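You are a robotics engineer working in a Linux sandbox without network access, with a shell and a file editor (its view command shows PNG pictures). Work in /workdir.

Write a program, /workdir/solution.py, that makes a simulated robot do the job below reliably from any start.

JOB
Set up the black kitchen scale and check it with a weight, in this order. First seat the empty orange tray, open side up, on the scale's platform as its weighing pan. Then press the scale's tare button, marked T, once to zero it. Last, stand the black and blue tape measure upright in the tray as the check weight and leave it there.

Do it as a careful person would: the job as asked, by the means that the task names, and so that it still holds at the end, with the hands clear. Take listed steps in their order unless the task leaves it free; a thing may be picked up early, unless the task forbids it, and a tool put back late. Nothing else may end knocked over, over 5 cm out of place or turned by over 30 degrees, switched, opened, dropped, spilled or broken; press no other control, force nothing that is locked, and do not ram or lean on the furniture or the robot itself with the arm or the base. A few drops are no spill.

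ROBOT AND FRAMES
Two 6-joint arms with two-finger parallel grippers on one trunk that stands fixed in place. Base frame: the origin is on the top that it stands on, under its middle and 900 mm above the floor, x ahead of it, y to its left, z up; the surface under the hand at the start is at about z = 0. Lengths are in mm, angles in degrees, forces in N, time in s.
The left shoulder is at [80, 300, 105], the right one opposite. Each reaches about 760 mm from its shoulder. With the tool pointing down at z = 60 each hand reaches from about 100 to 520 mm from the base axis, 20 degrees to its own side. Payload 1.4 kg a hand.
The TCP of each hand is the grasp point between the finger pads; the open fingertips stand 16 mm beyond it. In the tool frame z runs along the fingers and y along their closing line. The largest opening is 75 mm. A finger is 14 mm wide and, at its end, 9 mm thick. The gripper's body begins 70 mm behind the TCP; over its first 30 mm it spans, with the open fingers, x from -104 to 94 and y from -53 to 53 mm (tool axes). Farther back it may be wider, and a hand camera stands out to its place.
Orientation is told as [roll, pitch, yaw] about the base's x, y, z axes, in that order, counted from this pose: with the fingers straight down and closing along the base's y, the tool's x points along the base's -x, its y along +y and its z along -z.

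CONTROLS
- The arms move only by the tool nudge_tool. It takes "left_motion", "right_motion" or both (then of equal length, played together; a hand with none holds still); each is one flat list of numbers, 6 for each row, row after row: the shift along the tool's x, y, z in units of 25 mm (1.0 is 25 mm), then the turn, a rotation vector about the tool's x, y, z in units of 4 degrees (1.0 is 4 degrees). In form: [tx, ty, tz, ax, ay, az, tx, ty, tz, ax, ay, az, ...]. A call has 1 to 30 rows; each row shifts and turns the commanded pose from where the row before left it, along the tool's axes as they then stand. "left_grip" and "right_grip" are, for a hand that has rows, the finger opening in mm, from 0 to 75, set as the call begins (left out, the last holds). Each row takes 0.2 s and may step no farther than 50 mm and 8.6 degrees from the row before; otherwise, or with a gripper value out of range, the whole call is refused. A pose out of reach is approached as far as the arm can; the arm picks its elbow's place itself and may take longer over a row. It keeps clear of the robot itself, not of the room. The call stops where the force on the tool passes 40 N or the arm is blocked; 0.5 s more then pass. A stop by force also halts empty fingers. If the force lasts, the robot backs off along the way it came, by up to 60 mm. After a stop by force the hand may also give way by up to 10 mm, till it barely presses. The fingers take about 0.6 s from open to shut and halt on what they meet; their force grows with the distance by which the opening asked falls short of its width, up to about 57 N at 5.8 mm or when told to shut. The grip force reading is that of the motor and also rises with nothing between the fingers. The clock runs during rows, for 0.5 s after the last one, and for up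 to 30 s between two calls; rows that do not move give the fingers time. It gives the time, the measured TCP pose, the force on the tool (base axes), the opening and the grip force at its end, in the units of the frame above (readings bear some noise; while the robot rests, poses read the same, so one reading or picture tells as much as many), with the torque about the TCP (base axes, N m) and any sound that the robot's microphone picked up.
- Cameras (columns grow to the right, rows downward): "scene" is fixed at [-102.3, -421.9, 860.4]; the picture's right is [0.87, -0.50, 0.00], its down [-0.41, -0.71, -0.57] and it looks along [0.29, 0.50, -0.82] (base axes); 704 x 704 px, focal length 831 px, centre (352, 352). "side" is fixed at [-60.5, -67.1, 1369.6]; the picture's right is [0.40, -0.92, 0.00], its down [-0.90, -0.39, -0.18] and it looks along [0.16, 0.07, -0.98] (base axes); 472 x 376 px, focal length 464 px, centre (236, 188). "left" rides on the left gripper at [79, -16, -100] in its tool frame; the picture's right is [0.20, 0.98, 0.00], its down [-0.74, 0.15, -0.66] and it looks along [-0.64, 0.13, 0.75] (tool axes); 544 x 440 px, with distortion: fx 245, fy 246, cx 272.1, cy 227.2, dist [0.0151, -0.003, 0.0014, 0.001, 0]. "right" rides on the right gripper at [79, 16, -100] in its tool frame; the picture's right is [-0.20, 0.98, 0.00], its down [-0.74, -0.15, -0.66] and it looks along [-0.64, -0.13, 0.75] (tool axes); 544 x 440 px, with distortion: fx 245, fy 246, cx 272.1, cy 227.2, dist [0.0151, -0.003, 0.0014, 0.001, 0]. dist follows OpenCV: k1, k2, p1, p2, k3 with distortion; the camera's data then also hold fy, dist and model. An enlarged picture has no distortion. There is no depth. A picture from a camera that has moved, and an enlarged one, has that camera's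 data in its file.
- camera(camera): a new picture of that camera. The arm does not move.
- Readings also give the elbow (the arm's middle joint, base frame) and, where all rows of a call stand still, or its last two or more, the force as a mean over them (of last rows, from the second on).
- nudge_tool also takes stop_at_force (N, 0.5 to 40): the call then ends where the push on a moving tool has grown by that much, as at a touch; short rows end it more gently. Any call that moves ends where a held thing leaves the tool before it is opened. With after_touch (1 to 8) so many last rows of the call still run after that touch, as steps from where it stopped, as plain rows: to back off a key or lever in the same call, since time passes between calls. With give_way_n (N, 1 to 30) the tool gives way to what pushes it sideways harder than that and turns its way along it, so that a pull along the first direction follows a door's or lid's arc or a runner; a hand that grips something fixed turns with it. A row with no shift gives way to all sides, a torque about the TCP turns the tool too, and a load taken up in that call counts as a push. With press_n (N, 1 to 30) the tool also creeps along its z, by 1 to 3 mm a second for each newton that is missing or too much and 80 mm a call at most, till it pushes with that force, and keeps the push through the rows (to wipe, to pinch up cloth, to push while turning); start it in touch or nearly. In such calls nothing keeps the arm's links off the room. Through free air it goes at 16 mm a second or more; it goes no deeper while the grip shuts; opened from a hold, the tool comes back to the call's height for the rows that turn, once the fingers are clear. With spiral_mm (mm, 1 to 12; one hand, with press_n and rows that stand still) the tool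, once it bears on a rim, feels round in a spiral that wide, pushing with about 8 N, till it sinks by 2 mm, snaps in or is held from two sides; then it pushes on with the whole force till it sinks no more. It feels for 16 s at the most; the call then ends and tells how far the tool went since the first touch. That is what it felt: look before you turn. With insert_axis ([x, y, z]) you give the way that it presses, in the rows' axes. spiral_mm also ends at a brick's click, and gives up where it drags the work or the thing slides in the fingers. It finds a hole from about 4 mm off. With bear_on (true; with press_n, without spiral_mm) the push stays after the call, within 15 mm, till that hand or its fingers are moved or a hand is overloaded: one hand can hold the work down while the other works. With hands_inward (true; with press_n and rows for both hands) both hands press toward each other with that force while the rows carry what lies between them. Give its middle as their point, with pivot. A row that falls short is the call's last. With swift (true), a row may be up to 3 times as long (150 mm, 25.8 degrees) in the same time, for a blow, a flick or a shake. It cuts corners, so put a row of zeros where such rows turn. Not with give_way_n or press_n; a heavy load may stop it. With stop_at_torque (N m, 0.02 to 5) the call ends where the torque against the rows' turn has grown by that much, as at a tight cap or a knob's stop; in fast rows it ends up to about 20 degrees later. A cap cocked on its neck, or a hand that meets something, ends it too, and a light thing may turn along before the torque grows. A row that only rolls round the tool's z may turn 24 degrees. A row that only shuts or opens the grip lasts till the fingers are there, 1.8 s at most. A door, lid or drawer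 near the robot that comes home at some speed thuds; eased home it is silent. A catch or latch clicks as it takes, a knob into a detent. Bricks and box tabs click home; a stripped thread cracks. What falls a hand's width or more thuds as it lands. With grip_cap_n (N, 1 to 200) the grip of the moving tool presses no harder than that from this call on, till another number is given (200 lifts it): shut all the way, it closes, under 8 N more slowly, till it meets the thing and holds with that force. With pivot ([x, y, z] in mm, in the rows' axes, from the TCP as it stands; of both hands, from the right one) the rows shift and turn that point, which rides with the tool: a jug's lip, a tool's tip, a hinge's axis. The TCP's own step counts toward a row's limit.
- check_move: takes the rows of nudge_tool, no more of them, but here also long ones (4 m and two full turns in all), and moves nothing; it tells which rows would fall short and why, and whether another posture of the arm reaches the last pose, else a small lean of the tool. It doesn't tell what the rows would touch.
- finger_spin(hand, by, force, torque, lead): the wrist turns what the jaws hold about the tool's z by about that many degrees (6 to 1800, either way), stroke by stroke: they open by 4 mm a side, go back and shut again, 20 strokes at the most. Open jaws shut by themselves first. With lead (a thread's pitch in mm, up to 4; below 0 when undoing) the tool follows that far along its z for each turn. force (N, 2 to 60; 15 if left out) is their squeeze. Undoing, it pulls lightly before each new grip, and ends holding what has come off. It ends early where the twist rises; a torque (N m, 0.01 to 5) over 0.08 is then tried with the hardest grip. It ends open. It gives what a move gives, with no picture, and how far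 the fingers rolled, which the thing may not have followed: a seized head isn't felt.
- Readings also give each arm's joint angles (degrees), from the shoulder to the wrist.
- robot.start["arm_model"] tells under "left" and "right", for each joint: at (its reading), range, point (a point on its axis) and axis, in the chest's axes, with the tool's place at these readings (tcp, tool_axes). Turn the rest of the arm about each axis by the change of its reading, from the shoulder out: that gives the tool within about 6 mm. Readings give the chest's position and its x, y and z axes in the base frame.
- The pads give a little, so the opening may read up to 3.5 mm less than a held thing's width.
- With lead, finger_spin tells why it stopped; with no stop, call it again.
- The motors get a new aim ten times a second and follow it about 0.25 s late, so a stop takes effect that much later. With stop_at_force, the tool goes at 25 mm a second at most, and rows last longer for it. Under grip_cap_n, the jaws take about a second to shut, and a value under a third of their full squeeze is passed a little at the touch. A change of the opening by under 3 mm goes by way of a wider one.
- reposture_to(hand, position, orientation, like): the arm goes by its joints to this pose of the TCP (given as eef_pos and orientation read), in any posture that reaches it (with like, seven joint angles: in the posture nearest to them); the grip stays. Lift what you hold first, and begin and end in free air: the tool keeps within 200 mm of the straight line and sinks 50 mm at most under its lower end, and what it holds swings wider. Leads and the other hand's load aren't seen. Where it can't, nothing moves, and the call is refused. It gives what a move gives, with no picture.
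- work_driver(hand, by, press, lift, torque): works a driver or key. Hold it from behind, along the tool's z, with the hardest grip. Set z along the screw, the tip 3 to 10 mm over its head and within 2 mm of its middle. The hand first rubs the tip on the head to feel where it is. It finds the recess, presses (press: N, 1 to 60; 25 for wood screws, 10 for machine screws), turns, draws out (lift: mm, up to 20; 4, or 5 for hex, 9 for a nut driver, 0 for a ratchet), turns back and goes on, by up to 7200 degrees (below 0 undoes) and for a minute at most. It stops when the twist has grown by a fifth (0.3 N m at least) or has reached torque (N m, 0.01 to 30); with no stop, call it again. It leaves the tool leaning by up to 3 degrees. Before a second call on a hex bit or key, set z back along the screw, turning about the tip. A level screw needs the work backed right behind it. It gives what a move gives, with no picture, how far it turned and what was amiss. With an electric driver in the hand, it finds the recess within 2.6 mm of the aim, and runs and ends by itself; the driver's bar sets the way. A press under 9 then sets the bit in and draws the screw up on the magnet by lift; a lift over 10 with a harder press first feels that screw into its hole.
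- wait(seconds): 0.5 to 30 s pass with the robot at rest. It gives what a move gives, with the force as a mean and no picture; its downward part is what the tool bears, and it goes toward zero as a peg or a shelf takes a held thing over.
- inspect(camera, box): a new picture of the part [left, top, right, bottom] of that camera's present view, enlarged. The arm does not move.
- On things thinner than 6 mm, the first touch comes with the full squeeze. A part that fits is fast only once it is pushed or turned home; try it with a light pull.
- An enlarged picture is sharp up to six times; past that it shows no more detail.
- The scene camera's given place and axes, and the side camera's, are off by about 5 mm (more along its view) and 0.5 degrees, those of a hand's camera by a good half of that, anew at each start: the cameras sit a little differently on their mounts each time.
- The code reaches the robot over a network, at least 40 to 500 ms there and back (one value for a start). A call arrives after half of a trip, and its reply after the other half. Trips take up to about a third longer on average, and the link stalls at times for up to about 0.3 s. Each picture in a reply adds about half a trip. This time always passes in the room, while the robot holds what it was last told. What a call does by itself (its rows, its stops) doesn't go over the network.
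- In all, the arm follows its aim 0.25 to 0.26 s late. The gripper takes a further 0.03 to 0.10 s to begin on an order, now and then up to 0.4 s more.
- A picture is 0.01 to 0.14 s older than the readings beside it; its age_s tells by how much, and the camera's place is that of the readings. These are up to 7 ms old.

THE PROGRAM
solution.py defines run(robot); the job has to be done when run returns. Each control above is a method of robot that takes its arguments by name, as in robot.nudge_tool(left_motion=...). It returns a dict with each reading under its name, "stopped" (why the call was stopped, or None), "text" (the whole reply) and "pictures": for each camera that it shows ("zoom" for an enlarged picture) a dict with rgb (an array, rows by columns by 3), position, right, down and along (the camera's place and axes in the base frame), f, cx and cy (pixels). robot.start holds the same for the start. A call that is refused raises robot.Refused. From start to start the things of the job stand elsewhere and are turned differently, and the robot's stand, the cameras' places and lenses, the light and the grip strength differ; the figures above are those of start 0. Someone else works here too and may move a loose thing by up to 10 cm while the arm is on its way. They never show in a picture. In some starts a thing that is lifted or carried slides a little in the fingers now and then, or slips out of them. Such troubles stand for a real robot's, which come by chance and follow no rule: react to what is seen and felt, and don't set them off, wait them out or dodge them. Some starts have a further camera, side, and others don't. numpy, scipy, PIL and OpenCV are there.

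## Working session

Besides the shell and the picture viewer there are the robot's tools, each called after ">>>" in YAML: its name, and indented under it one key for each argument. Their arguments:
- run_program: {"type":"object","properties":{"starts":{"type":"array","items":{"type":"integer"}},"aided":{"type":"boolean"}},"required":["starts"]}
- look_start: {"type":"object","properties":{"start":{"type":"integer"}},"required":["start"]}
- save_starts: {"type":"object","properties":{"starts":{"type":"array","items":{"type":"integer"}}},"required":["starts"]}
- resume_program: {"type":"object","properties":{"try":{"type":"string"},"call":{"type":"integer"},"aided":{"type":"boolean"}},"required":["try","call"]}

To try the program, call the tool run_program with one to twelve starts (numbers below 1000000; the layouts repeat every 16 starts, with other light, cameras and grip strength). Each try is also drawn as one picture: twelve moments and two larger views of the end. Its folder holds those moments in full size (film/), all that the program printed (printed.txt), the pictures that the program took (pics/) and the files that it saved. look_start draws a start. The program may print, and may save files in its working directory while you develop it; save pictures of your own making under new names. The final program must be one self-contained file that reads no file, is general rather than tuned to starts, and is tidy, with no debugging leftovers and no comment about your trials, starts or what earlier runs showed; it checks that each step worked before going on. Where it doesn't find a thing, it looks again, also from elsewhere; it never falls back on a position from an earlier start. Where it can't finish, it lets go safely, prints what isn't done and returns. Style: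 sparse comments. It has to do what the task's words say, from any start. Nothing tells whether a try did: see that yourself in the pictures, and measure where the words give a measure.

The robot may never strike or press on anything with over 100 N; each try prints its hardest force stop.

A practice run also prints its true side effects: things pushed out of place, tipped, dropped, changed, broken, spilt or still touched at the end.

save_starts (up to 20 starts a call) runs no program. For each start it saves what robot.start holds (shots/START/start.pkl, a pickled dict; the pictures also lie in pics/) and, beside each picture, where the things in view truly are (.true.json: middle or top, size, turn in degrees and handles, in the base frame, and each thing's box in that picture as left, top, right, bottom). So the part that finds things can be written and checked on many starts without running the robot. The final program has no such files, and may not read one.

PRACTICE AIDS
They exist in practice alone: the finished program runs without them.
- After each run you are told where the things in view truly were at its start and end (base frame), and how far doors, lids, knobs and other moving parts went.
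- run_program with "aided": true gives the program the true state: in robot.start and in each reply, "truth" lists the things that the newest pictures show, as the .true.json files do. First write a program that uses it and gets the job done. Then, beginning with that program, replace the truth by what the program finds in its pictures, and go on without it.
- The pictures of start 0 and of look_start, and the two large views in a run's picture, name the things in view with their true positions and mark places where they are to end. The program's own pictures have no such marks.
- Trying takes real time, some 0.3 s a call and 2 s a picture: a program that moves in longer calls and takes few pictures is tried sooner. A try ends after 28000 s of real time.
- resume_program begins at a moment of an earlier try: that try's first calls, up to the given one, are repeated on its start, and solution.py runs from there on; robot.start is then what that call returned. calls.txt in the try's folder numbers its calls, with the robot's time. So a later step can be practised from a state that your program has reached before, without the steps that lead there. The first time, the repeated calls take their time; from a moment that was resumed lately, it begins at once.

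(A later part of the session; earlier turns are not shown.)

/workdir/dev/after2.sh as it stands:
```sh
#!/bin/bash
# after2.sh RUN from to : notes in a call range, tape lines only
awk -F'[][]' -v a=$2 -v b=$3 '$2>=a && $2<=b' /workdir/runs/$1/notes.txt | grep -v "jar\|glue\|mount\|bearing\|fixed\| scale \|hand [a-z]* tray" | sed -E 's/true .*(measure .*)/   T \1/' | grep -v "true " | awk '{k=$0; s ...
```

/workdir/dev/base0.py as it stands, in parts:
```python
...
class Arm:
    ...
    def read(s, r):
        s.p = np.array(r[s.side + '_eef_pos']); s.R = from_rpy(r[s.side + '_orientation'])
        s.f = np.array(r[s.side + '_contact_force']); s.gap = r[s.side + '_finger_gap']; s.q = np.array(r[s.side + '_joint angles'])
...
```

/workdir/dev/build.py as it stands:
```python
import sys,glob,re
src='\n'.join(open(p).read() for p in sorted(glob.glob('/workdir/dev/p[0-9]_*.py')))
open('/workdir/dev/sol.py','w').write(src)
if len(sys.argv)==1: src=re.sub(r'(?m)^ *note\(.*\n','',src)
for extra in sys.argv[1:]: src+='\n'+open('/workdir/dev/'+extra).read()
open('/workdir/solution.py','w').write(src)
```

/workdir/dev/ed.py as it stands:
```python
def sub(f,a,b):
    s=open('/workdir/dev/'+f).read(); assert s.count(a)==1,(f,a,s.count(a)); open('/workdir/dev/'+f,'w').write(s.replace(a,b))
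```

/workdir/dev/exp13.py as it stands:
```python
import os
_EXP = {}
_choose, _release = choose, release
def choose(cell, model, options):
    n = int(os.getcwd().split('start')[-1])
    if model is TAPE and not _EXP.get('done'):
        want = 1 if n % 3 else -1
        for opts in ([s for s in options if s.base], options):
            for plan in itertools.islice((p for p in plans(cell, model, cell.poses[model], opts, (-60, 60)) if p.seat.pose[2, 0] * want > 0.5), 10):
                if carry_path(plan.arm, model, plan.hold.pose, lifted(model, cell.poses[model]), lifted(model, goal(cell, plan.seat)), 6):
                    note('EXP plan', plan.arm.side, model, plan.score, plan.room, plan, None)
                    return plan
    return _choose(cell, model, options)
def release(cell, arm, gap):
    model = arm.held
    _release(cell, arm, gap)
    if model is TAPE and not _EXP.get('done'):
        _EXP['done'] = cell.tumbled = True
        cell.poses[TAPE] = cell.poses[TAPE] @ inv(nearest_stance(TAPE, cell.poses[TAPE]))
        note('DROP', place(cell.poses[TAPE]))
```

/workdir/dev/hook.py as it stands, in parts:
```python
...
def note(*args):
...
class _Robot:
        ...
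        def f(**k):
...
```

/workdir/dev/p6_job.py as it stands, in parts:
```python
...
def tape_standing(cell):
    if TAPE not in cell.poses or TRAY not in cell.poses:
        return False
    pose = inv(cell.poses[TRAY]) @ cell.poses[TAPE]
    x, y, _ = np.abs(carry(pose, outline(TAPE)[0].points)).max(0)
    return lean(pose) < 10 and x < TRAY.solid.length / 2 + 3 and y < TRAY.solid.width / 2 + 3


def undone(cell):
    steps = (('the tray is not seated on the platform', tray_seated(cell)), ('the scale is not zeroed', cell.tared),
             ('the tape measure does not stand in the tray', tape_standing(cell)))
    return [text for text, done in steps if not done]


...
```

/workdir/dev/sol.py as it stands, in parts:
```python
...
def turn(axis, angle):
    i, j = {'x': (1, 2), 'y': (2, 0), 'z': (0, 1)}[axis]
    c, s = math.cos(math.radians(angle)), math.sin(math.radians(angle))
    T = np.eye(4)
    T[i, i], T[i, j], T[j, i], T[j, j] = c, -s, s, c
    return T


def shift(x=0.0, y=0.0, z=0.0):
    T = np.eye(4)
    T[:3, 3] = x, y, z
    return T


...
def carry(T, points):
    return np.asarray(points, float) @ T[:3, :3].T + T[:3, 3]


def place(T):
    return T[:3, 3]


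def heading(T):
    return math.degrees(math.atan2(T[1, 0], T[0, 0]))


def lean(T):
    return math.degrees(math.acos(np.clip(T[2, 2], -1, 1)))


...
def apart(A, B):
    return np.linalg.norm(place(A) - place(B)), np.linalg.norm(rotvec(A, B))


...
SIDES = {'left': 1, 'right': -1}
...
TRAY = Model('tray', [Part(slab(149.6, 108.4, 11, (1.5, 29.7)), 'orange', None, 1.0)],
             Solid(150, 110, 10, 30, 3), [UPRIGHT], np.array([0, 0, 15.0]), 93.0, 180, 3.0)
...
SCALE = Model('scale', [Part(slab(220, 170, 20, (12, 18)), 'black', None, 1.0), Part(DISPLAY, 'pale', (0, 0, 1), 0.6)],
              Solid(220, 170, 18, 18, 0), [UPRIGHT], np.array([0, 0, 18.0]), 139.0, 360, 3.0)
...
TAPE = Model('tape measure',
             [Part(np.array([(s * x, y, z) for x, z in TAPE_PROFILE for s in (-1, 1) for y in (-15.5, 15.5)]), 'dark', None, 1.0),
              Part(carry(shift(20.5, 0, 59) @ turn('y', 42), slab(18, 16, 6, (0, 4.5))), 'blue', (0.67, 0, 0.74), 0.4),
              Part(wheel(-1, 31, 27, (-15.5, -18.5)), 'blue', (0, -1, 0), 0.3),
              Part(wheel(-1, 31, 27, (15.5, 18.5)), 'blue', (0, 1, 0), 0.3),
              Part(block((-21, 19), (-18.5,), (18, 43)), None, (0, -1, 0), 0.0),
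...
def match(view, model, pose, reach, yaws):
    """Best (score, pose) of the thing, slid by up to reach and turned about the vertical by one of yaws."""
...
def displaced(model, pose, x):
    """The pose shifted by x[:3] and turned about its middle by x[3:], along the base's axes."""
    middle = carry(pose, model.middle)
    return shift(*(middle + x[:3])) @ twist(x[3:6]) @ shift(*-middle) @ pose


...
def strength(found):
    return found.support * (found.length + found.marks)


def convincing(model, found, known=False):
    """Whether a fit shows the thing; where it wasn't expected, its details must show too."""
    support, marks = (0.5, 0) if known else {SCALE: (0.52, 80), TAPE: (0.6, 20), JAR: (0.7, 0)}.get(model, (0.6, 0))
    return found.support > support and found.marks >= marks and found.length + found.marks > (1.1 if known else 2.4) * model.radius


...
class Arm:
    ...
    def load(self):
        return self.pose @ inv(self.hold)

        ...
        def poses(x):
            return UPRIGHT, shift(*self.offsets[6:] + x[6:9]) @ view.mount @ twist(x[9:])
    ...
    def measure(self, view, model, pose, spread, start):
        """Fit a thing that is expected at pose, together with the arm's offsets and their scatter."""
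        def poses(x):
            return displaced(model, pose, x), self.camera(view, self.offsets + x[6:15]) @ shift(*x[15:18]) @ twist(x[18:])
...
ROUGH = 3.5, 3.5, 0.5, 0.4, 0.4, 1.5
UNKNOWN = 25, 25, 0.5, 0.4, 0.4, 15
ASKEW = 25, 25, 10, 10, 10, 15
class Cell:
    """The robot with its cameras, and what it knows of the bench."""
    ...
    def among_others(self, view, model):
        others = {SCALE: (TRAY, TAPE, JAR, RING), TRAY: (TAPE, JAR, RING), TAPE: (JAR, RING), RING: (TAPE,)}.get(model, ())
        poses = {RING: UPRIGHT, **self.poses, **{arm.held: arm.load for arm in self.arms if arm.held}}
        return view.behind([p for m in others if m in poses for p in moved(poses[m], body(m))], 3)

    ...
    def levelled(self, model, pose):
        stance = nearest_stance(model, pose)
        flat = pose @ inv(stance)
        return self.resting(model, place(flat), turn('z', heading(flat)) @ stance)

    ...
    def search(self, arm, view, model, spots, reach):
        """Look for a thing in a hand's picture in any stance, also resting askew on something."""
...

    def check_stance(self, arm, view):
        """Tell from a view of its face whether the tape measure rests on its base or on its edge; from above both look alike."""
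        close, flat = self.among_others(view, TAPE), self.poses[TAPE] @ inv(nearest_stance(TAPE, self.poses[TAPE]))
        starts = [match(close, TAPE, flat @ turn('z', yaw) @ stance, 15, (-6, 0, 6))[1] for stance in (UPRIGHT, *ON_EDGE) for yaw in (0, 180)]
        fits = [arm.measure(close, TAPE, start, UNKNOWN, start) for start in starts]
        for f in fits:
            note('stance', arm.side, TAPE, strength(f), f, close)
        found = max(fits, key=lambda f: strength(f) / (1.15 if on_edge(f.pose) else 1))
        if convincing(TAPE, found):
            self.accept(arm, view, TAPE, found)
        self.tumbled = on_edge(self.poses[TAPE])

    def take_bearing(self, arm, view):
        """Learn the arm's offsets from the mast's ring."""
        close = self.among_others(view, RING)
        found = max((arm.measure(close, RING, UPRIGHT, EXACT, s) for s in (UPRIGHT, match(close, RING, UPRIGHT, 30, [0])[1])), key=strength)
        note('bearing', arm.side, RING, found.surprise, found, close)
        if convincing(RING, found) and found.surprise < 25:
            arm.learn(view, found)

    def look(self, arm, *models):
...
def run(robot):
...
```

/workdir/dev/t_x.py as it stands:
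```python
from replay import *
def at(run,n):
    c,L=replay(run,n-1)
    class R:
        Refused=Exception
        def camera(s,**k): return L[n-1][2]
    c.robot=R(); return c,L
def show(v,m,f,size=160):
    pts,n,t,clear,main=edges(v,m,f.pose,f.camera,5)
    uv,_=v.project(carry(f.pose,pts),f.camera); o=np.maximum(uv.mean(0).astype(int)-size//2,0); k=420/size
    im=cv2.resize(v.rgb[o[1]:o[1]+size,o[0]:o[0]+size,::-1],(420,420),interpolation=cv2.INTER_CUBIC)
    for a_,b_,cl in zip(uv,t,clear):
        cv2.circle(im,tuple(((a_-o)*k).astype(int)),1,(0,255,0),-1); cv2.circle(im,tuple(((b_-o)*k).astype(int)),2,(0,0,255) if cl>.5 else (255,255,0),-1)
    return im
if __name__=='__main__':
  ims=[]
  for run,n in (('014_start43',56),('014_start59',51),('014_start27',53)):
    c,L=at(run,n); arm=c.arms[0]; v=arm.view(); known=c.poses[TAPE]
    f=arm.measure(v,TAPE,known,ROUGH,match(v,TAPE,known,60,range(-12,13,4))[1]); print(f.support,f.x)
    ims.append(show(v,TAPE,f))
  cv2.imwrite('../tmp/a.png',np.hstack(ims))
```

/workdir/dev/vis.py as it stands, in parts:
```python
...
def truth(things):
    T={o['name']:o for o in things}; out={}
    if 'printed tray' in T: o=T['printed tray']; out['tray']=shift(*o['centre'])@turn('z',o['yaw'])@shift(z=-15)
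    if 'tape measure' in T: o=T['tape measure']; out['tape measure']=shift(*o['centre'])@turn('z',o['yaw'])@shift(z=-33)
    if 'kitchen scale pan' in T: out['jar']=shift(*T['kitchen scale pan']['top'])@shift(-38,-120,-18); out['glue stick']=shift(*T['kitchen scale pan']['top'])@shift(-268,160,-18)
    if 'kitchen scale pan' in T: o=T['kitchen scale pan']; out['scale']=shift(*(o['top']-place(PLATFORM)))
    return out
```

>>> run_program:
  starts: [487,483,486,484,494,492]
  aided: true

```text
start 487: the program ran to its end; ended at 295 s after 147 calls; force stops 0; side effects: none; picture: runs/045_start487/film.png
truly, at the start (base frame, mm): printed tray middle [212.0, -369.0, 15.0], turned -177.0 degrees; kitchen scale pan top [498.0, -430.0, 18.0], turned -90.0 degrees; kitchen scale tare button middle [394.0, -485.0, 19.0], slid to -0.0 (shut 0.0, open 2.0); tape measure middle [-10.0, -550.0, 33.0], turned 166.0 degrees; engraver start button middle [238.0, 270.0, 53.0], slid to -0.0 (shut 0.0, open 2.0); printed bracket middle [220.0, -545.0, 20.0], turned -16.0 degrees; laser head middle [441.0, 265.0, 147.0], slid to -0.0 (shut 0.0, open 310.0); engraver power switch middle [237.0, 205.0, 52.0], turned to -12.0 degrees (shut -12.0, open 12.0); printed gear middle [220.0, -475.0, 4.0], turned -90.0 degrees; sanding block middle [240.0, -620.0, 15.0], turned -10.0 degrees; printed cube middle [210.0, -685.0, 10.0], turned 58.0 degrees; printed gear middle [295.0, -490.0, 4.0], turned -53.0 degrees; printed bracket middle [325.0, -565.0, 20.0], turned 21.0 degrees; engraver gantry middle [452.0, 436.0, 117.0], slid to -0.0 (shut -80.0, open 110.0); printed cube middle [270.0, -685.0, 10.0], turned 95.0 degrees; engraver mains cord middle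 [322.0, 111.0, 21.0]
truly, at the end (base frame, mm): printed tray middle [484.0, -424.0, 33.0], turned 91.0 degrees; kitchen scale pan top [498.0, -430.0, 18.0], turned -90.0 degrees; kitchen scale tare button middle [394.0, -485.0, 19.0], slid to -0.0 (shut 0.0, open 2.0); tape measure middle [484.0, -413.0, 55.0], turned 90.0 degrees; printed gear middle [220.0, -475.0, 4.0], turned -90.0 degrees; printed bracket middle [220.0, -545.0, 20.0], turned -16.0 degrees; printed gear middle [295.0, -490.0, 4.0], turned -53.0 degrees; sanding block middle [240.0, -620.0, 15.0], turned -10.0 degrees; glue stick cap middle [230.0, -270.0, 79.0], turned -90.0 degrees; engraver start button middle [238.0, 270.0, 53.0], slid to -0.0 (shut 0.0, open 2.0); printed bracket middle [325.0, -565.0, 20.0], turned 21.0 degrees; glue stick middle [230.0, -270.0, 39.0], turned -90.0 degrees; printed cube middle [210.0, -685.0, 10.0], turned 58.0 degrees; engraver gantry middle [452.0, 436.0, 117.0], slid to -0.0 (shut -80.0, open 110.0); printed cube middle [270.0, -685.0, 10.0], turned 95.0 degrees; engraver power switch middle [237.0, 205.0, 52.0], turned to -12.0 degrees (shut -12.0, open 12.0)
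truly, parts that move: kitchen scale tare button slides from 0 (shut) to 2 (open) mm: -0 at the start, -0 to -0 on the way, -0 at the end; engraver start button slides from 0 (shut) to 2 (open) mm: -0 at the start, -0 to -0 on the way, -0 at the end; laser head slides from 0 (shut) to 310 (open) mm: -0 at the start, -0 to -0 on the way, -0 at the end; engraver power switch turns from -12 (shut) to 12 (open) degrees: -12 at the start, -12 to -12 on the way, -12 at the end; engraver gantry slides from -80 (shut) to 110 (open) mm: -0 at the start, -0 to -0 on the way, -0 at the end; dryer heat dial turns from 0 (shut) to 180 (open) degrees: 0 at the start, 0 to 0 on the way, 0 at the end; clip lever turns from 0 (shut) to 35 (open) degrees: -0 at the start, -0 to -0 on the way, -0 at the end; dryer lid turns from 0 (shut) to 100 (open) degrees: -0 at the start, -0 to -0 on the way, -0 at the end
Done.

start 483: the program ran to its end; ended at 305 s after 137 calls; force stops 0; side effects: none; picture: runs/045_start483/film.png
truly, at the start (base frame, mm): printed tray middle [240.0, 109.0, 15.0], turned 0.0 degrees; kitchen scale pan top [498.0, 70.0, 18.0], turned -90.0 degrees; kitchen scale tare button middle [394.0, 15.0, 19.0], slid to -0.0 (shut 0.0, open 2.0); tape measure middle [121.0, -117.0, 33.0], turned -158.0 degrees; dryer heat dial middle [432.0, 300.0, 57.0], turned to 0.0 degrees (shut 0.0, open 180.0); failed print middle [370.0, 303.0, 9.0], turned -90.0 degrees; printed knob middle [350.0, -175.0, 13.0], turned 132.0 degrees; printed block middle [450.0, -250.0, 18.0], turned -90.0 degrees; printed cup middle [450.0, -150.0, 38.0], turned -90.0 degrees; dryer start button middle [435.0, 430.0, 53.0], slid to -0.0 (shut 0.0, open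 2.0); scorched coaster middle [350.0, 215.0, 3.0], turned -82.0 degrees; printed cube middle [270.0, -185.0, 10.0], turned 95.0 degrees; glass cleaner bottle middle [480.0, -370.0, 112.0], turned 110.0 degrees; lid middle [460.0, -50.0, 94.0], turned -90.0 degrees; glue stick cap middle [230.0, 230.0, 79.0], turned -90.0 degrees; sponge middle [510.0, 198.0, 16.0]
truly, at the end (base frame, mm): printed tray middle [489.0, 79.0, 33.0], turned -91.0 degrees; kitchen scale pan top [498.0, 70.0, 18.0], turned -90.0 degrees; kitchen scale tare button middle [394.0, 15.0, 19.0], slid to -0.0 (shut 0.0, open 2.0); tape measure middle [492.0, 102.0, 55.0], turned -89.0 degrees; pair of laser goggles middle [299.0, 414.0, 25.0], turned -86.0 degrees; plywood coaster middle [225.0, 530.0, 3.0], turned -87.0 degrees; clip lever middle [201.0, 287.0, 10.0], turned to -0.0 degrees (shut 0.0, open 35.0); binder clip middle [201.0, 284.0, 5.0], turned 10.0 degrees; engraver mains cord middle [322.0, 611.0, 21.0]; glue stick cap middle [230.0, 230.0, 79.0], turned -90.0 degrees; cleaning cloth middle [298.0, -322.0, 1.0]; clip lever middle [387.0, 499.0, 10.0], turned to -0.0 degrees (shut 0.0, open 35.0); binder clip middle [384.0, 497.0, 5.0], turned -60.0 degrees; glue stick middle [230.0, 230.0, 39.0], turned -90.0 degrees; dryer start button middle [435.0, 430.0, 53.0], slid to -0.0 (shut 0.0, open 2.0); failed print middle [370.0, 303.0, 9.0], turned -90.0 degrees
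truly, parts that move: kitchen scale tare button slides from 0 (shut) to 2 (open) mm: -0 at the start, -0 to -0 on the way, -0 at the end; dryer heat dial turns from 0 (shut) to 180 (open) degrees: 0 at the start, 0 to 0 on the way, 0 at the end; dryer start button slides from 0 (shut) to 2 (open) mm: -0 at the start, -0 to -0 on the way, -0 at the end; glass cleaner bottle trigger turns from 0 (shut) to 20 (open) degrees: -0 at the start, -0 to -0 on the way, -0 at the end; clip lever turns from 0 (shut) to 35 (open) degrees: -0 at the start, -0 to -0 on the way, -0 at the end; clip lever turns from 0 (shut) to 35 (open) degrees: -0 at the start, -0 to -0 on the way, -0 at the end; clip lever turns from 0 (shut) to 35 (open) degrees: -0 at the start, -0 to -0 on the way, -0 at the end; dryer lid turns from 0 (shut) to 100 (open) degrees: -0 at the start, -0 to -0 on the way, -0 at the end
Done.

start 486: the program ran to its end; ended at 326 s after 147 calls; force stops 0; side effects: none; picture: runs/045_start486/film.png
truly, at the start (base frame, mm): printed tray middle [240.0, 109.0, 15.0], turned 0.0 degrees; kitchen scale pan top [498.0, 70.0, 18.0], turned -90.0 degrees; kitchen scale tare button middle [394.0, 15.0, 19.0], slid to -0.0 (shut 0.0, open 2.0); tape measure middle [71.0, -109.0, 33.0], turned -177.0 degrees; dryer heat dial middle [432.0, 300.0, 57.0], turned to 0.0 degrees (shut 0.0, open 180.0); failed print middle [370.0, 303.0, 9.0], turned -90.0 degrees; printed knob middle [350.0, -175.0, 13.0], turned 132.0 degrees; printed block middle [450.0, -250.0, 18.0], turned -90.0 degrees; printed cup middle [450.0, -150.0, 38.0], turned -90.0 degrees; dryer start button middle [435.0, 430.0, 53.0], slid to -0.0 (shut 0.0, open 2.0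); scorched coaster middle [350.0, 215.0, 3.0], turned -82.0 degrees; printed cube middle [270.0, -185.0, 10.0], turned 95.0 degrees; glass cleaner bottle middle [480.0, -370.0, 112.0], turned 110.0 degrees; lid middle [460.0, -50.0, 94.0], turned -90.0 degrees; glue stick cap middle [230.0, 230.0, 79.0], turned -90.0 degrees; cleaning cloth middle [298.0, -322.0, 1.0]
truly, at the end (base frame, mm): printed tray middle [479.0, 74.0, 33.0], turned -91.0 degrees; kitchen scale tare button middle [394.0, 15.0, 19.0], slid to -0.0 (shut 0.0, open 2.0); tape measure middle [477.0, 71.0, 55.0], turned 59.0 degrees; pair of laser goggles middle [299.0, 414.0, 25.0], turned -86.0 degrees; plywood coaster middle [225.0, 530.0, 3.0], turned -87.0 degrees; engraver mains cord middle [322.0, 611.0, 21.0]; clip lever middle [201.0, 287.0, 10.0], turned to -0.0 degrees (shut 0.0, open 35.0); binder clip middle [201.0, 284.0, 5.0], turned 10.0 degrees; glue stick cap middle [230.0, 230.0, 79.0], turned -90.0 degrees; cleaning cloth middle [298.0, -322.0, 1.0]; clip lever middle [387.0, 499.0, 10.0], turned to -0.0 degrees (shut 0.0, open 35.0); binder clip middle [384.0, 497.0, 5.0], turned -60.0 degrees; glue stick middle [230.0, 230.0, 39.0], turned -90.0 degrees; dryer start button middle [435.0, 430.0, 53.0], slid to -0.0 (shut 0.0, open 2.0); failed print middle [370.0, 303.0, 9.0], turned -90.0 degrees; dryer heat dial middle [432.0, 300.0, 57.0], turned to 0.0 degrees (shut 0.0, open 180.0)
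truly, parts that move: kitchen scale tare button slides from 0 (shut) to 2 (open) mm: -0 at the start, -0 to -0 on the way, -0 at the end; dryer heat dial turns from 0 (shut) to 180 (open) degrees: 0 at the start, 0 to 0 on the way, 0 at the end; dryer start button slides from 0 (shut) to 2 (open) mm: -0 at the start, -0 to -0 on the way, -0 at the end; glass cleaner bottle trigger turns from 0 (shut) to 20 (open) degrees: -0 at the start, -0 to -0 on the way, -0 at the end; clip lever turns from 0 (shut) to 35 (open) degrees: -0 at the start, -0 to -0 on the way, -0 at the end; engraver power switch turns from -12 (shut) to 12 (open) degrees: -12 at the start, -12 to -12 on the way, -12 at the end; clip lever turns from 0 (shut) to 35 (open) degrees: -0 at the start, -0 to -0 on the way, -0 at the end; clip lever turns from 0 (shut) to 35 (open) degrees: -0 at the start, -0 to -0 on the way, -0 at the end
Done.

start 484: the program ran to its end; ended at 254 s after 102 calls; force stops 0; side effects: tape measure tipped; picture: runs/045_start484/film.png
truly, at the start (base frame, mm): printed tray middle [190.0, 109.0, 15.0], turned 0.0 degrees; kitchen scale pan top [448.0, 70.0, 18.0], turned -90.0 degrees; kitchen scale tare button middle [344.0, 15.0, 19.0], slid to -0.0 (shut 0.0, open 2.0); tape measure middle [26.0, -139.0, 33.0], turned -18.0 degrees; dryer heat dial middle [382.0, 300.0, 57.0], turned to 0.0 degrees (shut 0.0, open 180.0); printed block middle [400.0, -250.0, 18.0], turned -90.0 degrees; printed cup middle [400.0, -150.0, 38.0], turned -90.0 degrees; failed print middle [320.0, 303.0, 9.0], turned -90.0 degrees; printed knob middle [300.0, -175.0, 13.0], turned 132.0 degrees; glass cleaner bottle middle [430.0, -370.0, 112.0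], turned 110.0 degrees; dryer lid middle [533.0, 360.0, 98.0], turned to -0.0 degrees (shut 0.0, open 100.0); dryer start button middle [385.0, 430.0, 53.0], slid to -0.0 (shut 0.0, open 2.0); spool dryer middle [509.0, 360.0, 46.0], turned -90.0 degrees; sponge middle [460.0, 198.0, 16.0]; lid middle [410.0, -50.0, 94.0], turned -90.0 degrees; scorched coaster middle [300.0, 215.0, 3.0], turned -82.0 degrees
truly, at the end (base frame, mm): printed tray middle [435.0, 74.0, 33.0], turned -90.0 degrees; kitchen scale tare button middle [344.0, 15.0, 19.0], slid to -0.0 (shut 0.0, open 2.0); tape measure middle [417.0, 83.0, 57.0], turned 177.0 degrees; pair of laser goggles middle [249.0, 414.0, 25.0], turned -86.0 degrees; plywood coaster middle [175.0, 530.0, 3.0], turned -87.0 degrees; cleaning cloth middle [248.0, -322.0, 1.0]; clip lever middle [337.0, 499.0, 10.0], turned to -0.0 degrees (shut 0.0, open 35.0); glass cleaner bottle trigger middle [440.0, -399.0, 180.0], turned to -0.0 degrees (shut 0.0, open 20.0); binder clip middle [334.0, 497.0, 5.0], turned -60.0 degrees; dryer start button middle [385.0, 430.0, 53.0], slid to -0.0 (shut 0.0, open 2.0); clip lever middle [151.0, 287.0, 10.0], turned to -0.0 degrees (shut 0.0, open 35.0); glue stick cap middle [180.0, 230.0, 79.0], turned -90.0 degrees; glass cleaner bottle middle [430.0, -370.0, 112.0], turned 110.0 degrees; glue stick middle [180.0, 230.0, 39.0], turned -90.0 degrees; failed print middle [320.0, 303.0, 9.0], turned -90.0 degrees; dryer heat dial middle [382.0, 300.0, 57.0], turned to 0.0 degrees (shut 0.0, open 180.0)
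truly, parts that move: kitchen scale tare button slides from 0 (shut) to 2 (open) mm: -0 at the start, -0 to -0 on the way, -0 at the end; dryer heat dial turns from 0 (shut) to 180 (open) degrees: 0 at the start, 0 to 0 on the way, 0 at the end; dryer lid turns from 0 (shut) to 100 (open) degrees: -0 at the start, -0 to -0 on the way, -0 at the end; dryer start button slides from 0 (shut) to 2 (open) mm: -0 at the start, -0 to -0 on the way, -0 at the end; glass cleaner bottle trigger turns from 0 (shut) to 20 (open) degrees: -0 at the start, -0 to -0 on the way, -0 at the end; clip lever turns from 0 (shut) to 35 (open) degrees: -0 at the start, -0 to -0 on the way, -0 at the end; clip lever turns from 0 (shut) to 35 (open) degrees: -0 at the start, -0 to -0 on the way, -0 at the end; clip lever turns from 0 (shut) to 35 (open) degrees: -0 at the start, -0 to -0 on the way, -0 at the end
Done.

start 494: the program ran to its end; ended at 353 s after 161 calls; force stops 0; side effects: none; picture: runs/045_start494/film.png
truly, at the start (base frame, mm): printed tray middle [190.0, 59.0, 15.0], turned 0.0 degrees; kitchen scale pan top [448.0, 20.0, 18.0], turned -90.0 degrees; kitchen scale tare button middle [344.0, -35.0, 19.0], slid to -0.0 (shut 0.0, open 2.0); tape measure middle [17.0, -113.0, 33.0], turned 73.0 degrees; dryer heat dial middle [382.0, 250.0, 57.0], turned to 0.0 degrees (shut 0.0, open 180.0); printed cup middle [400.0, -200.0, 38.0], turned -90.0 degrees; dryer start button middle [385.0, 380.0, 53.0], slid to -0.0 (shut 0.0, open 2.0); lid middle [410.0, -100.0, 94.0], turned -90.0 degrees; printed block middle [400.0, -300.0, 18.0], turned -90.0 degrees; dryer lid middle [533.0, 310.0, 98.0], turned to -0.0 degrees (shut 0.0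, open 100.0); printed knob middle [300.0, -225.0, 13.0], turned 132.0 degrees; spool dryer middle [509.0, 310.0, 46.0], turned -90.0 degrees; bead jar middle [410.0, -100.0, 49.0], turned -90.0 degrees; failed print middle [320.0, 253.0, 9.0], turned -90.0 degrees; bolt middle [576.0, -262.0, 119.0], turned -83.0 degrees; sponge middle [460.0, 148.0, 16.0]
truly, at the end (base frame, mm): printed tray middle [438.0, 22.0, 33.0], turned -89.0 degrees; kitchen scale pan top [448.0, 20.0, 18.0], turned -90.0 degrees; kitchen scale tare button middle [344.0, -35.0, 19.0], slid to -0.0 (shut 0.0, open 2.0); tape measure middle [439.0, 23.0, 55.0], turned 121.0 degrees; plywood coaster middle [175.0, 480.0, 3.0], turned -87.0 degrees; pair of laser goggles middle [249.0, 364.0, 25.0], turned -86.0 degrees; engraver mains cord middle [272.0, 561.0, 21.0]; cleaning cloth middle [248.0, -372.0, 1.0]; engraver power switch middle [187.0, 655.0, 52.0], turned to -12.0 degrees (shut -12.0, open 12.0); glass cleaner bottle trigger middle [440.0, -449.0, 180.0], turned to -0.0 degrees (shut 0.0, open 20.0); clip lever middle [337.0, 449.0, 10.0], turned to -0.0 degrees (shut 0.0, open 35.0); binder clip middle [334.0, 447.0, 5.0], turned -60.0 degrees; glass cleaner bottle middle [430.0, -420.0, 112.0], turned 110.0 degrees; dryer start button middle [385.0, 380.0, 53.0], slid to -0.0 (shut 0.0, open 2.0); engraver start button middle [188.0, 720.0, 53.0], slid to -0.0 (shut 0.0, open 2.0); printed cube middle [160.0, -235.0, 10.0], turned 58.0 degrees
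truly, parts that move: kitchen scale tare button slides from 0 (shut) to 2 (open) mm: -0 at the start, -0 to -0 on the way, -0 at the end; dryer heat dial turns from 0 (shut) to 180 (open) degrees: 0 at the start, 0 to 0 on the way, 0 at the end; dryer start button slides from 0 (shut) to 2 (open) mm: -0 at the start, -0 to -0 on the way, -0 at the end; dryer lid turns from 0 (shut) to 100 (open) degrees: -0 at the start, -0 to -0 on the way, -0 at the end; engraver power switch turns from -12 (shut) to 12 (open) degrees: -12 at the start, -12 to -12 on the way, -12 at the end; clip lever turns from 0 (shut) to 35 (open) degrees: -0 at the start, -0 to -0 on the way, -0 at the end; engraver start button slides from 0 (shut) to 2 (open) mm: -0 at the start, -0 to -0 on the way, -0 at the end; middle left small parts cabinet drawer slides from 0 (shut) to 125 (open) mm: 0 at the start, 0 to 0 on the way, 0 at the end
Setback: the left hand fell short.
Done.

start 492: the program ran to its end; ended at 306 s after 158 calls; force stops 0; side effects: none; picture: runs/045_start492/film.png
truly, at the start (base frame, mm): printed tray middle [240.0, 159.0, 15.0], turned 0.0 degrees; kitchen scale pan top [498.0, 120.0, 18.0], turned -90.0 degrees; kitchen scale tare button middle [394.0, 65.0, 19.0], slid to -0.0 (shut 0.0, open 2.0); tape measure middle [25.0, 124.0, 33.0], turned -41.0 degrees; dryer heat dial middle [432.0, 350.0, 57.0], turned to 0.0 degrees (shut 0.0, open 180.0); failed print middle [370.0, 353.0, 9.0], turned -90.0 degrees; scorched coaster middle [350.0, 265.0, 3.0], turned -82.0 degrees; cleaning cloth middle [298.0, -272.0, 1.0]; sponge middle [510.0, 248.0, 16.0]; glue stick cap middle [230.0, 280.0, 79.0], turned -90.0 degrees; glass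 cleaner bottle middle [480.0, -320.0, 112.0], turned 110.0 degrees; glue stick middle [230.0, 280.0, 39.0], turned -90.0 degrees; glass cleaner bottle trigger middle [490.0, -349.0, 180.0], turned to -0.0 degrees (shut 0.0, open 20.0); dryer start button middle [435.0, 480.0, 53.0], slid to -0.0 (shut 0.0, open 2.0); printed cube middle [270.0, -135.0, 10.0], turned 95.0 degrees; spool dryer middle [559.0, 410.0, 46.0], turned -90.0 degrees
truly, at the end (base frame, mm): printed tray middle [494.0, 130.0, 33.0], turned -91.0 degrees; kitchen scale pan top [498.0, 120.0, 18.0], turned -90.0 degrees; kitchen scale tare button middle [394.0, 65.0, 19.0], slid to -0.0 (shut 0.0, open 2.0); tape measure middle [494.0, 165.0, 55.0], turned -90.0 degrees; pair of laser goggles middle [299.0, 464.0, 25.0], turned -86.0 degrees; glue stick cap middle [230.0, 280.0, 79.0], turned -90.0 degrees; clip lever middle [201.0, 337.0, 10.0], turned to -0.0 degrees (shut 0.0, open 35.0); binder clip middle [201.0, 334.0, 5.0], turned 10.0 degrees; glue stick middle [230.0, 280.0, 39.0], turned -90.0 degrees; failed print middle [370.0, 353.0, 9.0], turned -90.0 degrees; dryer start button middle [435.0, 480.0, 53.0], slid to -0.0 (shut 0.0, open 2.0); dryer heat dial middle [432.0, 350.0, 57.0], turned to 0.0 degrees (shut 0.0, open 180.0); cleaning cloth middle [298.0, -272.0, 1.0]; scorched coaster middle [350.0, 267.0, 3.0], turned -83.0 degrees; glass cleaner bottle trigger middle [490.0, -349.0, 180.0], turned to -0.0 degrees (shut 0.0, open 20.0); glass cleaner bottle middle [480.0, -320.0, 112.0], turned 110.0 degrees
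truly, parts that move: kitchen scale tare button slides from 0 (shut) to 2 (open) mm: -0 at the start, -0 to -0 on the way, -0 at the end; dryer heat dial turns from 0 (shut) to 180 (open) degrees: 0 at the start, 0 to 0 on the way, 0 at the end; glass cleaner bottle trigger turns from 0 (shut) to 20 (open) degrees: -0 at the start, -0 to -0 on the way, -0 at the end; dryer start button slides from 0 (shut) to 2 (open) mm: -0 at the start, -0 to -0 on the way, -0 at the end; clip lever turns from 0 (shut) to 35 (open) degrees: -0 at the start, -0 to -0 on the way, -0 at the end; clip lever turns from 0 (shut) to 35 (open) degrees: -0 at the start, -0 to -0 on the way, -0 at the end; clip lever turns from 0 (shut) to 35 (open) degrees: -0 at the start, -0 to -0 on the way, -0 at the end; dryer lid turns from 0 (shut) to 100 (open) degrees: -0 at the start, -0 to -0 on the way, -0 at the end
Done.
```

```bash
cd /workdir/runs; for s in 487 483 486 494 492; do echo == $s; n=$(grep DROP 045_start$s/notes.txt | head -1 | tr -d '[' | cut -d']' -f1); ../dev/after2.sh 045_start$s $n 300 | grep -v "hand \|gripped" | awk '/stance/{s=s" "$6; next} {if(s)print "   stance",s; s=""; print}' | cut -c1-150; done;  echo == 484; ../dev/after2.sh 045_start484 70 300
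```

```text
== 487
[85] DROP [ 485.5 -399.8   21. ]
[87]       T measure [476, -414, 56] 155 101
[87] state [] [-4.9  5.9  0.2]
   stance  196.46 165.88 328.49 131.11 123.85 242.25
[89] state ['the tape measure does not stand in the tray'] [-4.9  5.9  0.2]
[89] plan right tape measure 57.84 22.17 hold [10.3  0.  35.8] yaw 0 tilt -70 gap 68.0 seat [ 242.  -339.6   39.9] -150 101
[103] set down [0.7 0.2 0.9] [-1.0, 0.0, 2.4]
[107]       T measure [204, -360, 34] -147 101
[107] state ['the tape measure does not stand in the tray'] [-4.9  5.9  0.2]
[107] plan right tape measure -5.95 25.00 hold [10.3  0.  35.8] yaw 0 tilt -70 gap 68.0 seat [-17.4   0.   20.4] 180 33
[126]       T measure [471, -435, 136] 88 34
[133] set down [ 0.6 -2.2 -1.4] [0.3, 0.4, 3.5]
[138]       T measure [484, -413, 55] 90 1
[138] state [] [-8.3  6.8  0.2]
   stance  321.25 221.00 209.80 210.79 244.52 302.71
[140] state [] [-8.3  6.8  0.2]
[142] ring scene ring 0 sup 0.00 len 0/0 at [ -8. -26.   0.] yaw 0.0 lean 0.0
== 483
[80] DROP [488.3  78.9  21. ]
[82]       T measure [478, 96, 56] -30 103
[82] state [] [1.4 5.  0.1]
   stance  111.43 196.44 139.39 266.25 345.27 139.84
[84] state ['the tape measure does not stand in the tray'] [1.4 5.  0.1]
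[84] plan left tape measure 51.91 14.74 hold [-10.3   0.   35.8] yaw 180 tilt -70 gap 68.0 seat [268.6 124.   39.9] 30 101
[100] set down [0.4 0.6 3.8] [-2.8, 2.7, 4.7]
[104]       T measure [236, 120, 34] 29 103
[104] state ['the tape measure does not stand in the tray'] [1.4 5.  0.1]
[104] plan left tape measure -8.98 14.92 hold [-9.5  0.  37.5] yaw 180 tilt -60 gap 68.0 seat [-17.4   0.   20.4] 0 33
[121]       T measure [481, 64, 137] -90 36
[126] set down [ 0.9 -1.5 -0.1] [0.0, 0.2, 1.4]
[131]       T measure [492, 102, 55] -89 1
[131] state [] [-1.9  6.8  0.1]
   stance  337.31 241.17 192.50 191.66 241.54 229.86
[133] state [] [-1.9  6.8  0.1]
== 486
[76] DROP [484.1  76.3  21. ]
[78]       T measure [466, 80, 56] -1 103
[78] state [] [-4.7  4.7  0.1]
[80] search right tape measure 0.59 sup 0.76 len 149/131 at [474.3  85.8  21. ] yaw -2.7 lean 0.1
   stance  216.69 147.90 203.52 133.35 118.52 249.60
[80] state ['the tape measure does not stand in the tray'] [-4.7  4.7  0.1]
[80] plan left tape measure 64.68 23.16 hold [-10.3   0.   35.8] yaw 180 tilt -70 gap 68.0 seat [275.3 111.1  39.9] -0 101
[97] set down [ 0.4 -1.  -0.6] [0.5, -0.9, 7.3]
[101]       T measure [236, 107, 34] -2 103
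[101] state ['the tape measure does not stand in the tray'] [-4.7  4.7  0.1]
[101] plan right tape measure -20.90 23.00 hold [-11.   0.  32.] yaw 0 tilt 90 gap 68.0 seat [15.1 -8.7 20.4] 150 33
[127]       T measure [484, 73, 125] 57 34
[132] set down [3.1 2.8 1. ] [0.1, 0.1, 2.2]
[137]       T measure [477, 71, 55] 59 1
[137] state [] [-9.3  4.4  0.1]
   stance  271.30 239.86 142.18 222.23 211.98 204.10
[139] state [] [-9.3  4.4  0.1]
[147] ring side ring 0 sup 0.98 len 208/0 at [-3.3  0.   0. ] yaw -1.2 lean 0.0
== 494
[87] DROP [433.7  12.2  21. ]
[90]       T measure [433, 11, 56] -143 101
[90] state [] [-1.2  2.8  0.1]
   stance  146.07 157.38 298.71 122.81 149.66 245.94
[92] state ['the tape measure does not stand in the tray'] [-1.2  2.8  0.1]
[92] plan right tape measure 59.31 19.60 hold [10.3  0.  35.8] yaw 0 tilt -70 gap 68.0 seat [190.7  91.1  39.9] -90 101
[94] state ['the tape measure does not stand in the tray'] [-1.2  2.8  0.1]
[94] plan right tape measure 19.09 19.60 hold [10.3  0.  35.8] yaw 0 tilt -70 gap 68.0 seat [222.1  59.7  39.9] 180 101
[110] set down [ 1.3 -0.3  5.7] [-1.1, -3.0, 7.2]
[114]       T measure [180, 49, 34] -178 101
[114] state ['the tape measure does not stand in the tray'] [-1.2  2.8  0.1]
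[114] plan left tape measure -19.42 25.00 hold [11.  0. 32.] yaw 117 tilt 90 gap 68.0 seat [-15.1  -8.7  20.4] -150 33
[139]       T measure [440, 8, 130] 120 34
[144] set down [ 4.3 -1.9  2.3] [-0.4, -0.5, 2.5]
[149]       T measure [439, 23, 55] 121 1
[149] state [] [-3.5  2.6  0.1]
   stance  320.41 257.15 185.40 124.33 168.12 275.71
[151] state [] [-3.5  2.6  0.1]
== 492
[95] DROP [481.7 131.1  21. ]
[97]       T measure [484, 137, 56] -37 103
[97] state [] [0.  2.  0.2]
   stance  125.01 223.66 134.62 245.95 328.74 142.83
[99] state ['the tape measure does not stand in the tray'] [0.  2.  0.2]
[99] plan left tape measure 55.65 17.10 hold [-11.   0.  32.] yaw 117 tilt -90 gap 68.0 seat [270.  159.2  39.8] -0 101
[112] set down [-0.1  0.3  9.4] [0.4, 0.2, 12.7]
[116]       T measure [239, 164, 34] -1 103
[116] state ['the tape measure does not stand in the tray'] [0.  2.  0.2]
[116] plan left tape measure -8.86 15.01 hold [-9.5  0.  37.5] yaw 180 tilt -60 gap 68.0 seat [-17.4   0.   20.4] 0 33
[137]       T measure [477, 111, 145] -94 36
[143] set down [ 0.5 -1.1 -5.8] [-4.5, -0.3, -1.8]
[148]       T measure [494, 165, 55] -90 1
[148] state [] [-1.5  4.6  0.2]
   stance  365.13 254.43 194.98 180.82 230.71 240.25
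[150] state [] [-1.5  4.6  0.2]
== 484
[72]       T measure [450, 82, 127] -16 60
[79] set down [ 4.1 -0.4 -0.5] [2.2, 5.0, 3.0]
[81] DROP [433.4  78.3  21. ]
[85]       T measure [417, 83, 57] 177 122
[85] hand right tape measure 0.74 sup 0.70 len 142/0 at [449.3  78.8  21. ] yaw -15.8 lean 0.0
[85] state [] [-2.6  3.5  0.1]
[87] hand right tape measure 8.22 sup 0.59 len 99/121 at [448.3  78.6  21. ] yaw -12.7 lean 0.1
[87] stance right tape measure 172.15 sup 0.69 len 130/120 at [443.8  77.1  21. ] yaw -5.5 lean 0.1
[87] stance right tape measure 147.72 sup 0.62 len 127/112 at [443.   74.2  21. ] yaw 169.6 lean 0.2
[87] stance right tape measure 150.11 sup 0.60 len 113/138 at [476.1  79.6  60.8] yaw 176.4 lean 101.0
[87] stance right tape measure 111.64 sup 0.52 len 99/114 at [416.2  82.8  60.9] yaw -11.0 lean 101.0
[87] stance right tape measure 131.26 sup 0.57 len 111/120 at [413.9  79.8  60.9] yaw 170.2 lean 101.0
[87] stance right tape measure 164.11 sup 0.66 len 143/107 at [474.4  80.1  60.8] yaw -0.3 lean 101.0
[87] state [] [-2.6  3.5  0.1]
[101] hand left tape measure 0.52 sup 0.85 len 186/0 at [433.   85.4  21. ] yaw -4.7 lean 0.0
[101] state [] [-12.    4.4   0.2]
```

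```bash
cd /workdir/dev; cat > e.py <<'E'
from ed import sub
s=open('p4_cell.py').read()
a=s.index("    def check_stance("); b=s.index("    def take_bearing(")
new='''    def check_stance(self, arm, view):
        """Tell from a view of its face whether the tape measure rests on its base or on its round edge; from above both look alike."""
        close, known, fits = self.among_others(view, TAPE), self.poses[TAPE], []
        for roll, yaw in itertools.product((0, -101, 101, -130, 130, -160, 160), (0, 180)):
            start = displaced(TAPE, known, np.r_[0, 0, 0, roll * known[:3, 1]])
            start = match(close, TAPE, start, 30, (yaw - 10, yaw, yaw + 10))[1]
            fits.append(arm.measure(close, TAPE, start, ASKEW if roll else UNKNOWN, start))
            note('stance', arm.side, TAPE, strength(fits[-1]), fits[-1], close)
        found = max(fits, key=lambda f: strength(f) / (1 if lean(f.pose) < 45 else 1.2))
        self.tumbled = lean(found.pose) > 45 and convincing(TAPE, found)
        if self.tumbled:
            self.poses[TAPE], self.spreads[TAPE] = self.levelled(TAPE, found.pose), UNKNOWN

'''
open('p4_cell.py','w').write(s[:a]+new+s[b:])
E
python3 e.py; python3 build.py hook.py
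cat > t_edge3.py <<'E'
"""replay check_stance on logged side views"""
import sol,sys,os,re
from t_x import *
from multiprocessing import Pool
def looks(run):
    d=glob.glob(f'/workdir/runs/{run}')[0]
    L=pickle.load(open(d+'/log.pkl','rb')); N=open(d+'/notes.txt').read().split('\n')
    class R:
        start=L[0][2]; Refused=Exception
        def camera(s,**k): return L[R.i][2]
    rec=[]; sol.note=lambda *a: rec.append(a[4]) if a[0]=='stance' else None
    c=Cell(R()); M={m.name[:4]:m for m in (SCALE,TRAY,TAPE)}; rng=np.random.default_rng(0); out=[]
    for i,(n,k,r) in enumerate(L):
        R.i=i
        if 'time_s' in r and 'left_joint angles' in r: c.readings=r
        here=[l for l in N if l.startswith(f'[{i+1}] ')]
        ms=[M[l.split()[3][:4]] for l in here if l.split()[1]=='hand' and l.split()[3][:4] in M]
        if n=='camera' and k['camera'] in SIDES and ms and not any(' held' in l for l in here):
            th=r['truth']['things'] if isinstance(r['truth'],dict) else r['truth']
            tr=truth(th); arm=c.arms[k['camera']=='right']
            if arm.gap>25 and arm.gap<34 and TAPE not in ms and place(arm.pose)[0]>400: continue
            for m in (SCALE,TRAY):
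                if m.name in tr and (m not in c.poses or apart(c.poses[m],tr[m.name])[0]>25): c.poses[m],c.spreads[m]=shift(*rng.normal(0,2,2))@tr[m.name],ROUGH
            try: view=c.look(arm,*[m for m in ms if m is not TAPE])
            except Setback as e: continue
            o=next((o for o in th if o['name']=='tape measure'),None)
            if any(l.split()[1]=='stance' for l in here):
                l=[l for l in here if 'tape measure' in l and l.split()[1] in('hand','search')][-1]
                m=re.search(r'at \[(.*)\] yaw (\S+)',l); c.poses[TAPE]=shift(*map(float,m[1].split()))@turn('z',float(m[2]))
                rec.clear(); t0=time.time(); c.check_stance(arm,view)
                up=max(rec[:2],key=strength); ed=max(rec[2:],key=strength)
                P=c.poses[TAPE]
                out.append(f"{run[:3]} {run[9:]} {i+1} true {o['centre']} {o['yaw']} {o.get('tilt')} | up {strength(up):.0f} {up.support:.2f} edge {strength(ed):.0f} {ed.support:.2f} lean {lean(ed.pose):.0f} yaw {heading(ed.pose):.0f} ratio {strength(ed)/strength(up):.2f} -> {c.tumbled} {carry(P,TAPE.middle)} {time.time()-t0:.0f}s")
    return out
if __name__=='__main__':
    runs=[os.path.basename(d) for p in sys.argv[1:] for d in sorted(glob.glob(f'/workdir/runs/{p}*')) if os.path.exists(d+'/log.pkl')]
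    with Pool(2) as p: print('\n'.join(sum(p.map(looks,runs,1),[])))
E
time python3 t_edge3.py 044 045
```

```text
044 480 167 true [507.0, 72.0, 55.0] 165.0 1 | up 252 0.79 edge 193 0.69 lean 109 yaw 165 ratio 0.77 -> False [508.3  69.2  53. ] 3s
044 481 93 true [499.0, 22.0, 55.0] -165.0 1 | up 268 0.88 edge 182 0.78 lean 112 yaw 36 ratio 0.68 -> False [502.3  21.1  53. ] 3s
044 482 89 true [484.0, 42.0, 56.0] 136.0 101 | up 222 0.77 edge 400 0.96 lean 101 yaw 143 ratio 1.80 -> True [491.4  44.4  54.8] 4s
044 482 155 true [500.0, 23.0, 55.0] 122.0 1 | up 375 0.97 edge 307 0.86 lean 105 yaw 128 ratio 0.82 -> False [505.7  25.2  53. ] 4s
044 487 89 true [475.0, -414.0, 56.0] 154.0 101 | up 206 0.74 edge 343 0.89 lean 101 yaw 161 ratio 1.67 -> True [ 485.  -408.1   54.8] 4s
045 483 84 true [478.0, 96.0, 56.0] -30.0 103 | up 193 0.73 edge 360 0.96 lean 105 yaw -26 ratio 1.87 -> True [489.7  94.2  54.8] 4s
045 483 133 true [492.0, 102.0, 55.0] -89.0 1 | up 367 0.97 edge 246 0.80 lean 104 yaw -89 ratio 0.67 -> False [497.8  96.5  53.1] 4s
045 484 87 true [417.0, 83.0, 57.0] 177.0 122 | up 174 0.69 edge 337 0.90 lean 119 yaw -178 ratio 1.94 -> True [438.4  85.5  54.8] 5s
045 486 80 true [466.0, 80.0, 56.0] -1.0 103 | up 221 0.77 edge 290 0.85 lean 101 yaw 4 ratio 1.31 -> True [474.7  84.   54.8] 4s
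045 486 139 true [477.0, 71.0, 55.0] 59.0 1 | up 277 0.89 edge 239 0.76 lean 104 yaw 48 ratio 0.86 -> False [493.5  70.4  53. ] 4s
045 487 89 true [476.0, -414.0, 56.0] 155.0 101 | up 200 0.73 edge 329 0.87 lean 100 yaw 162 ratio 1.64 -> True [ 485.7 -408.6   54.8] 3s
045 487 140 true [484.0, -413.0, 55.0] 90.0 1 | up 309 0.93 edge 311 0.89 lean 102 yaw 95 ratio 1.01 -> False [ 493.9 -396.7   53.1] 4s
045 492 99 true [484.0, 137.0, 56.0] -37.0 103 | up 230 0.81 edge 340 0.93 lean 105 yaw -34 ratio 1.48 -> True [489.1 139.   54.8] 4s
045 492 150 true [494.0, 165.0, 55.0] -90.0 1 | up 384 0.99 edge 259 0.81 lean 104 yaw -92 ratio 0.67 -> False [495.4 162.8  53. ] 5s
045 494 92 true [433.0, 11.0, 56.0] -143.0 101 | up 176 0.69 edge 334 0.91 lean 104 yaw -133 ratio 1.90 -> True [436.1  12.1  54.8] 5s
045 494 151 true [439.0, 23.0, 55.0] 121.0 1 | up 327 0.93 edge 296 0.86 lean 102 yaw 131 ratio 0.91 -> False [449.1  22.2  53. ] 5s
real	1m30.553s
user	2m51.432s
sys	0m1.696s
```

```bash
cd /workdir/dev; cat > e.py <<'E'
from ed import sub
sub('p6_job.py', """             ('the tape measure does not stand in the tray', tape_standing(cell)))""", """             ('the tape measure does not stand in the tray', tape_standing(cell)),
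             ('the tape measure has not been seen upright since it fell', not cell.tumbled))""")
E
python3 e.py
cat > exp14.py <<'E'
if int(os.getcwd().split('start')[-1]) >= 496:
    _EXP['done'] = True
    _init = Cell.__init__
    def _new(self, robot):
        _init(self, robot)
        self.tumbled = True
    Cell.__init__ = _new
E
python3 build.py hook.py exp13.py exp14.py
```

```text
(no output)
```

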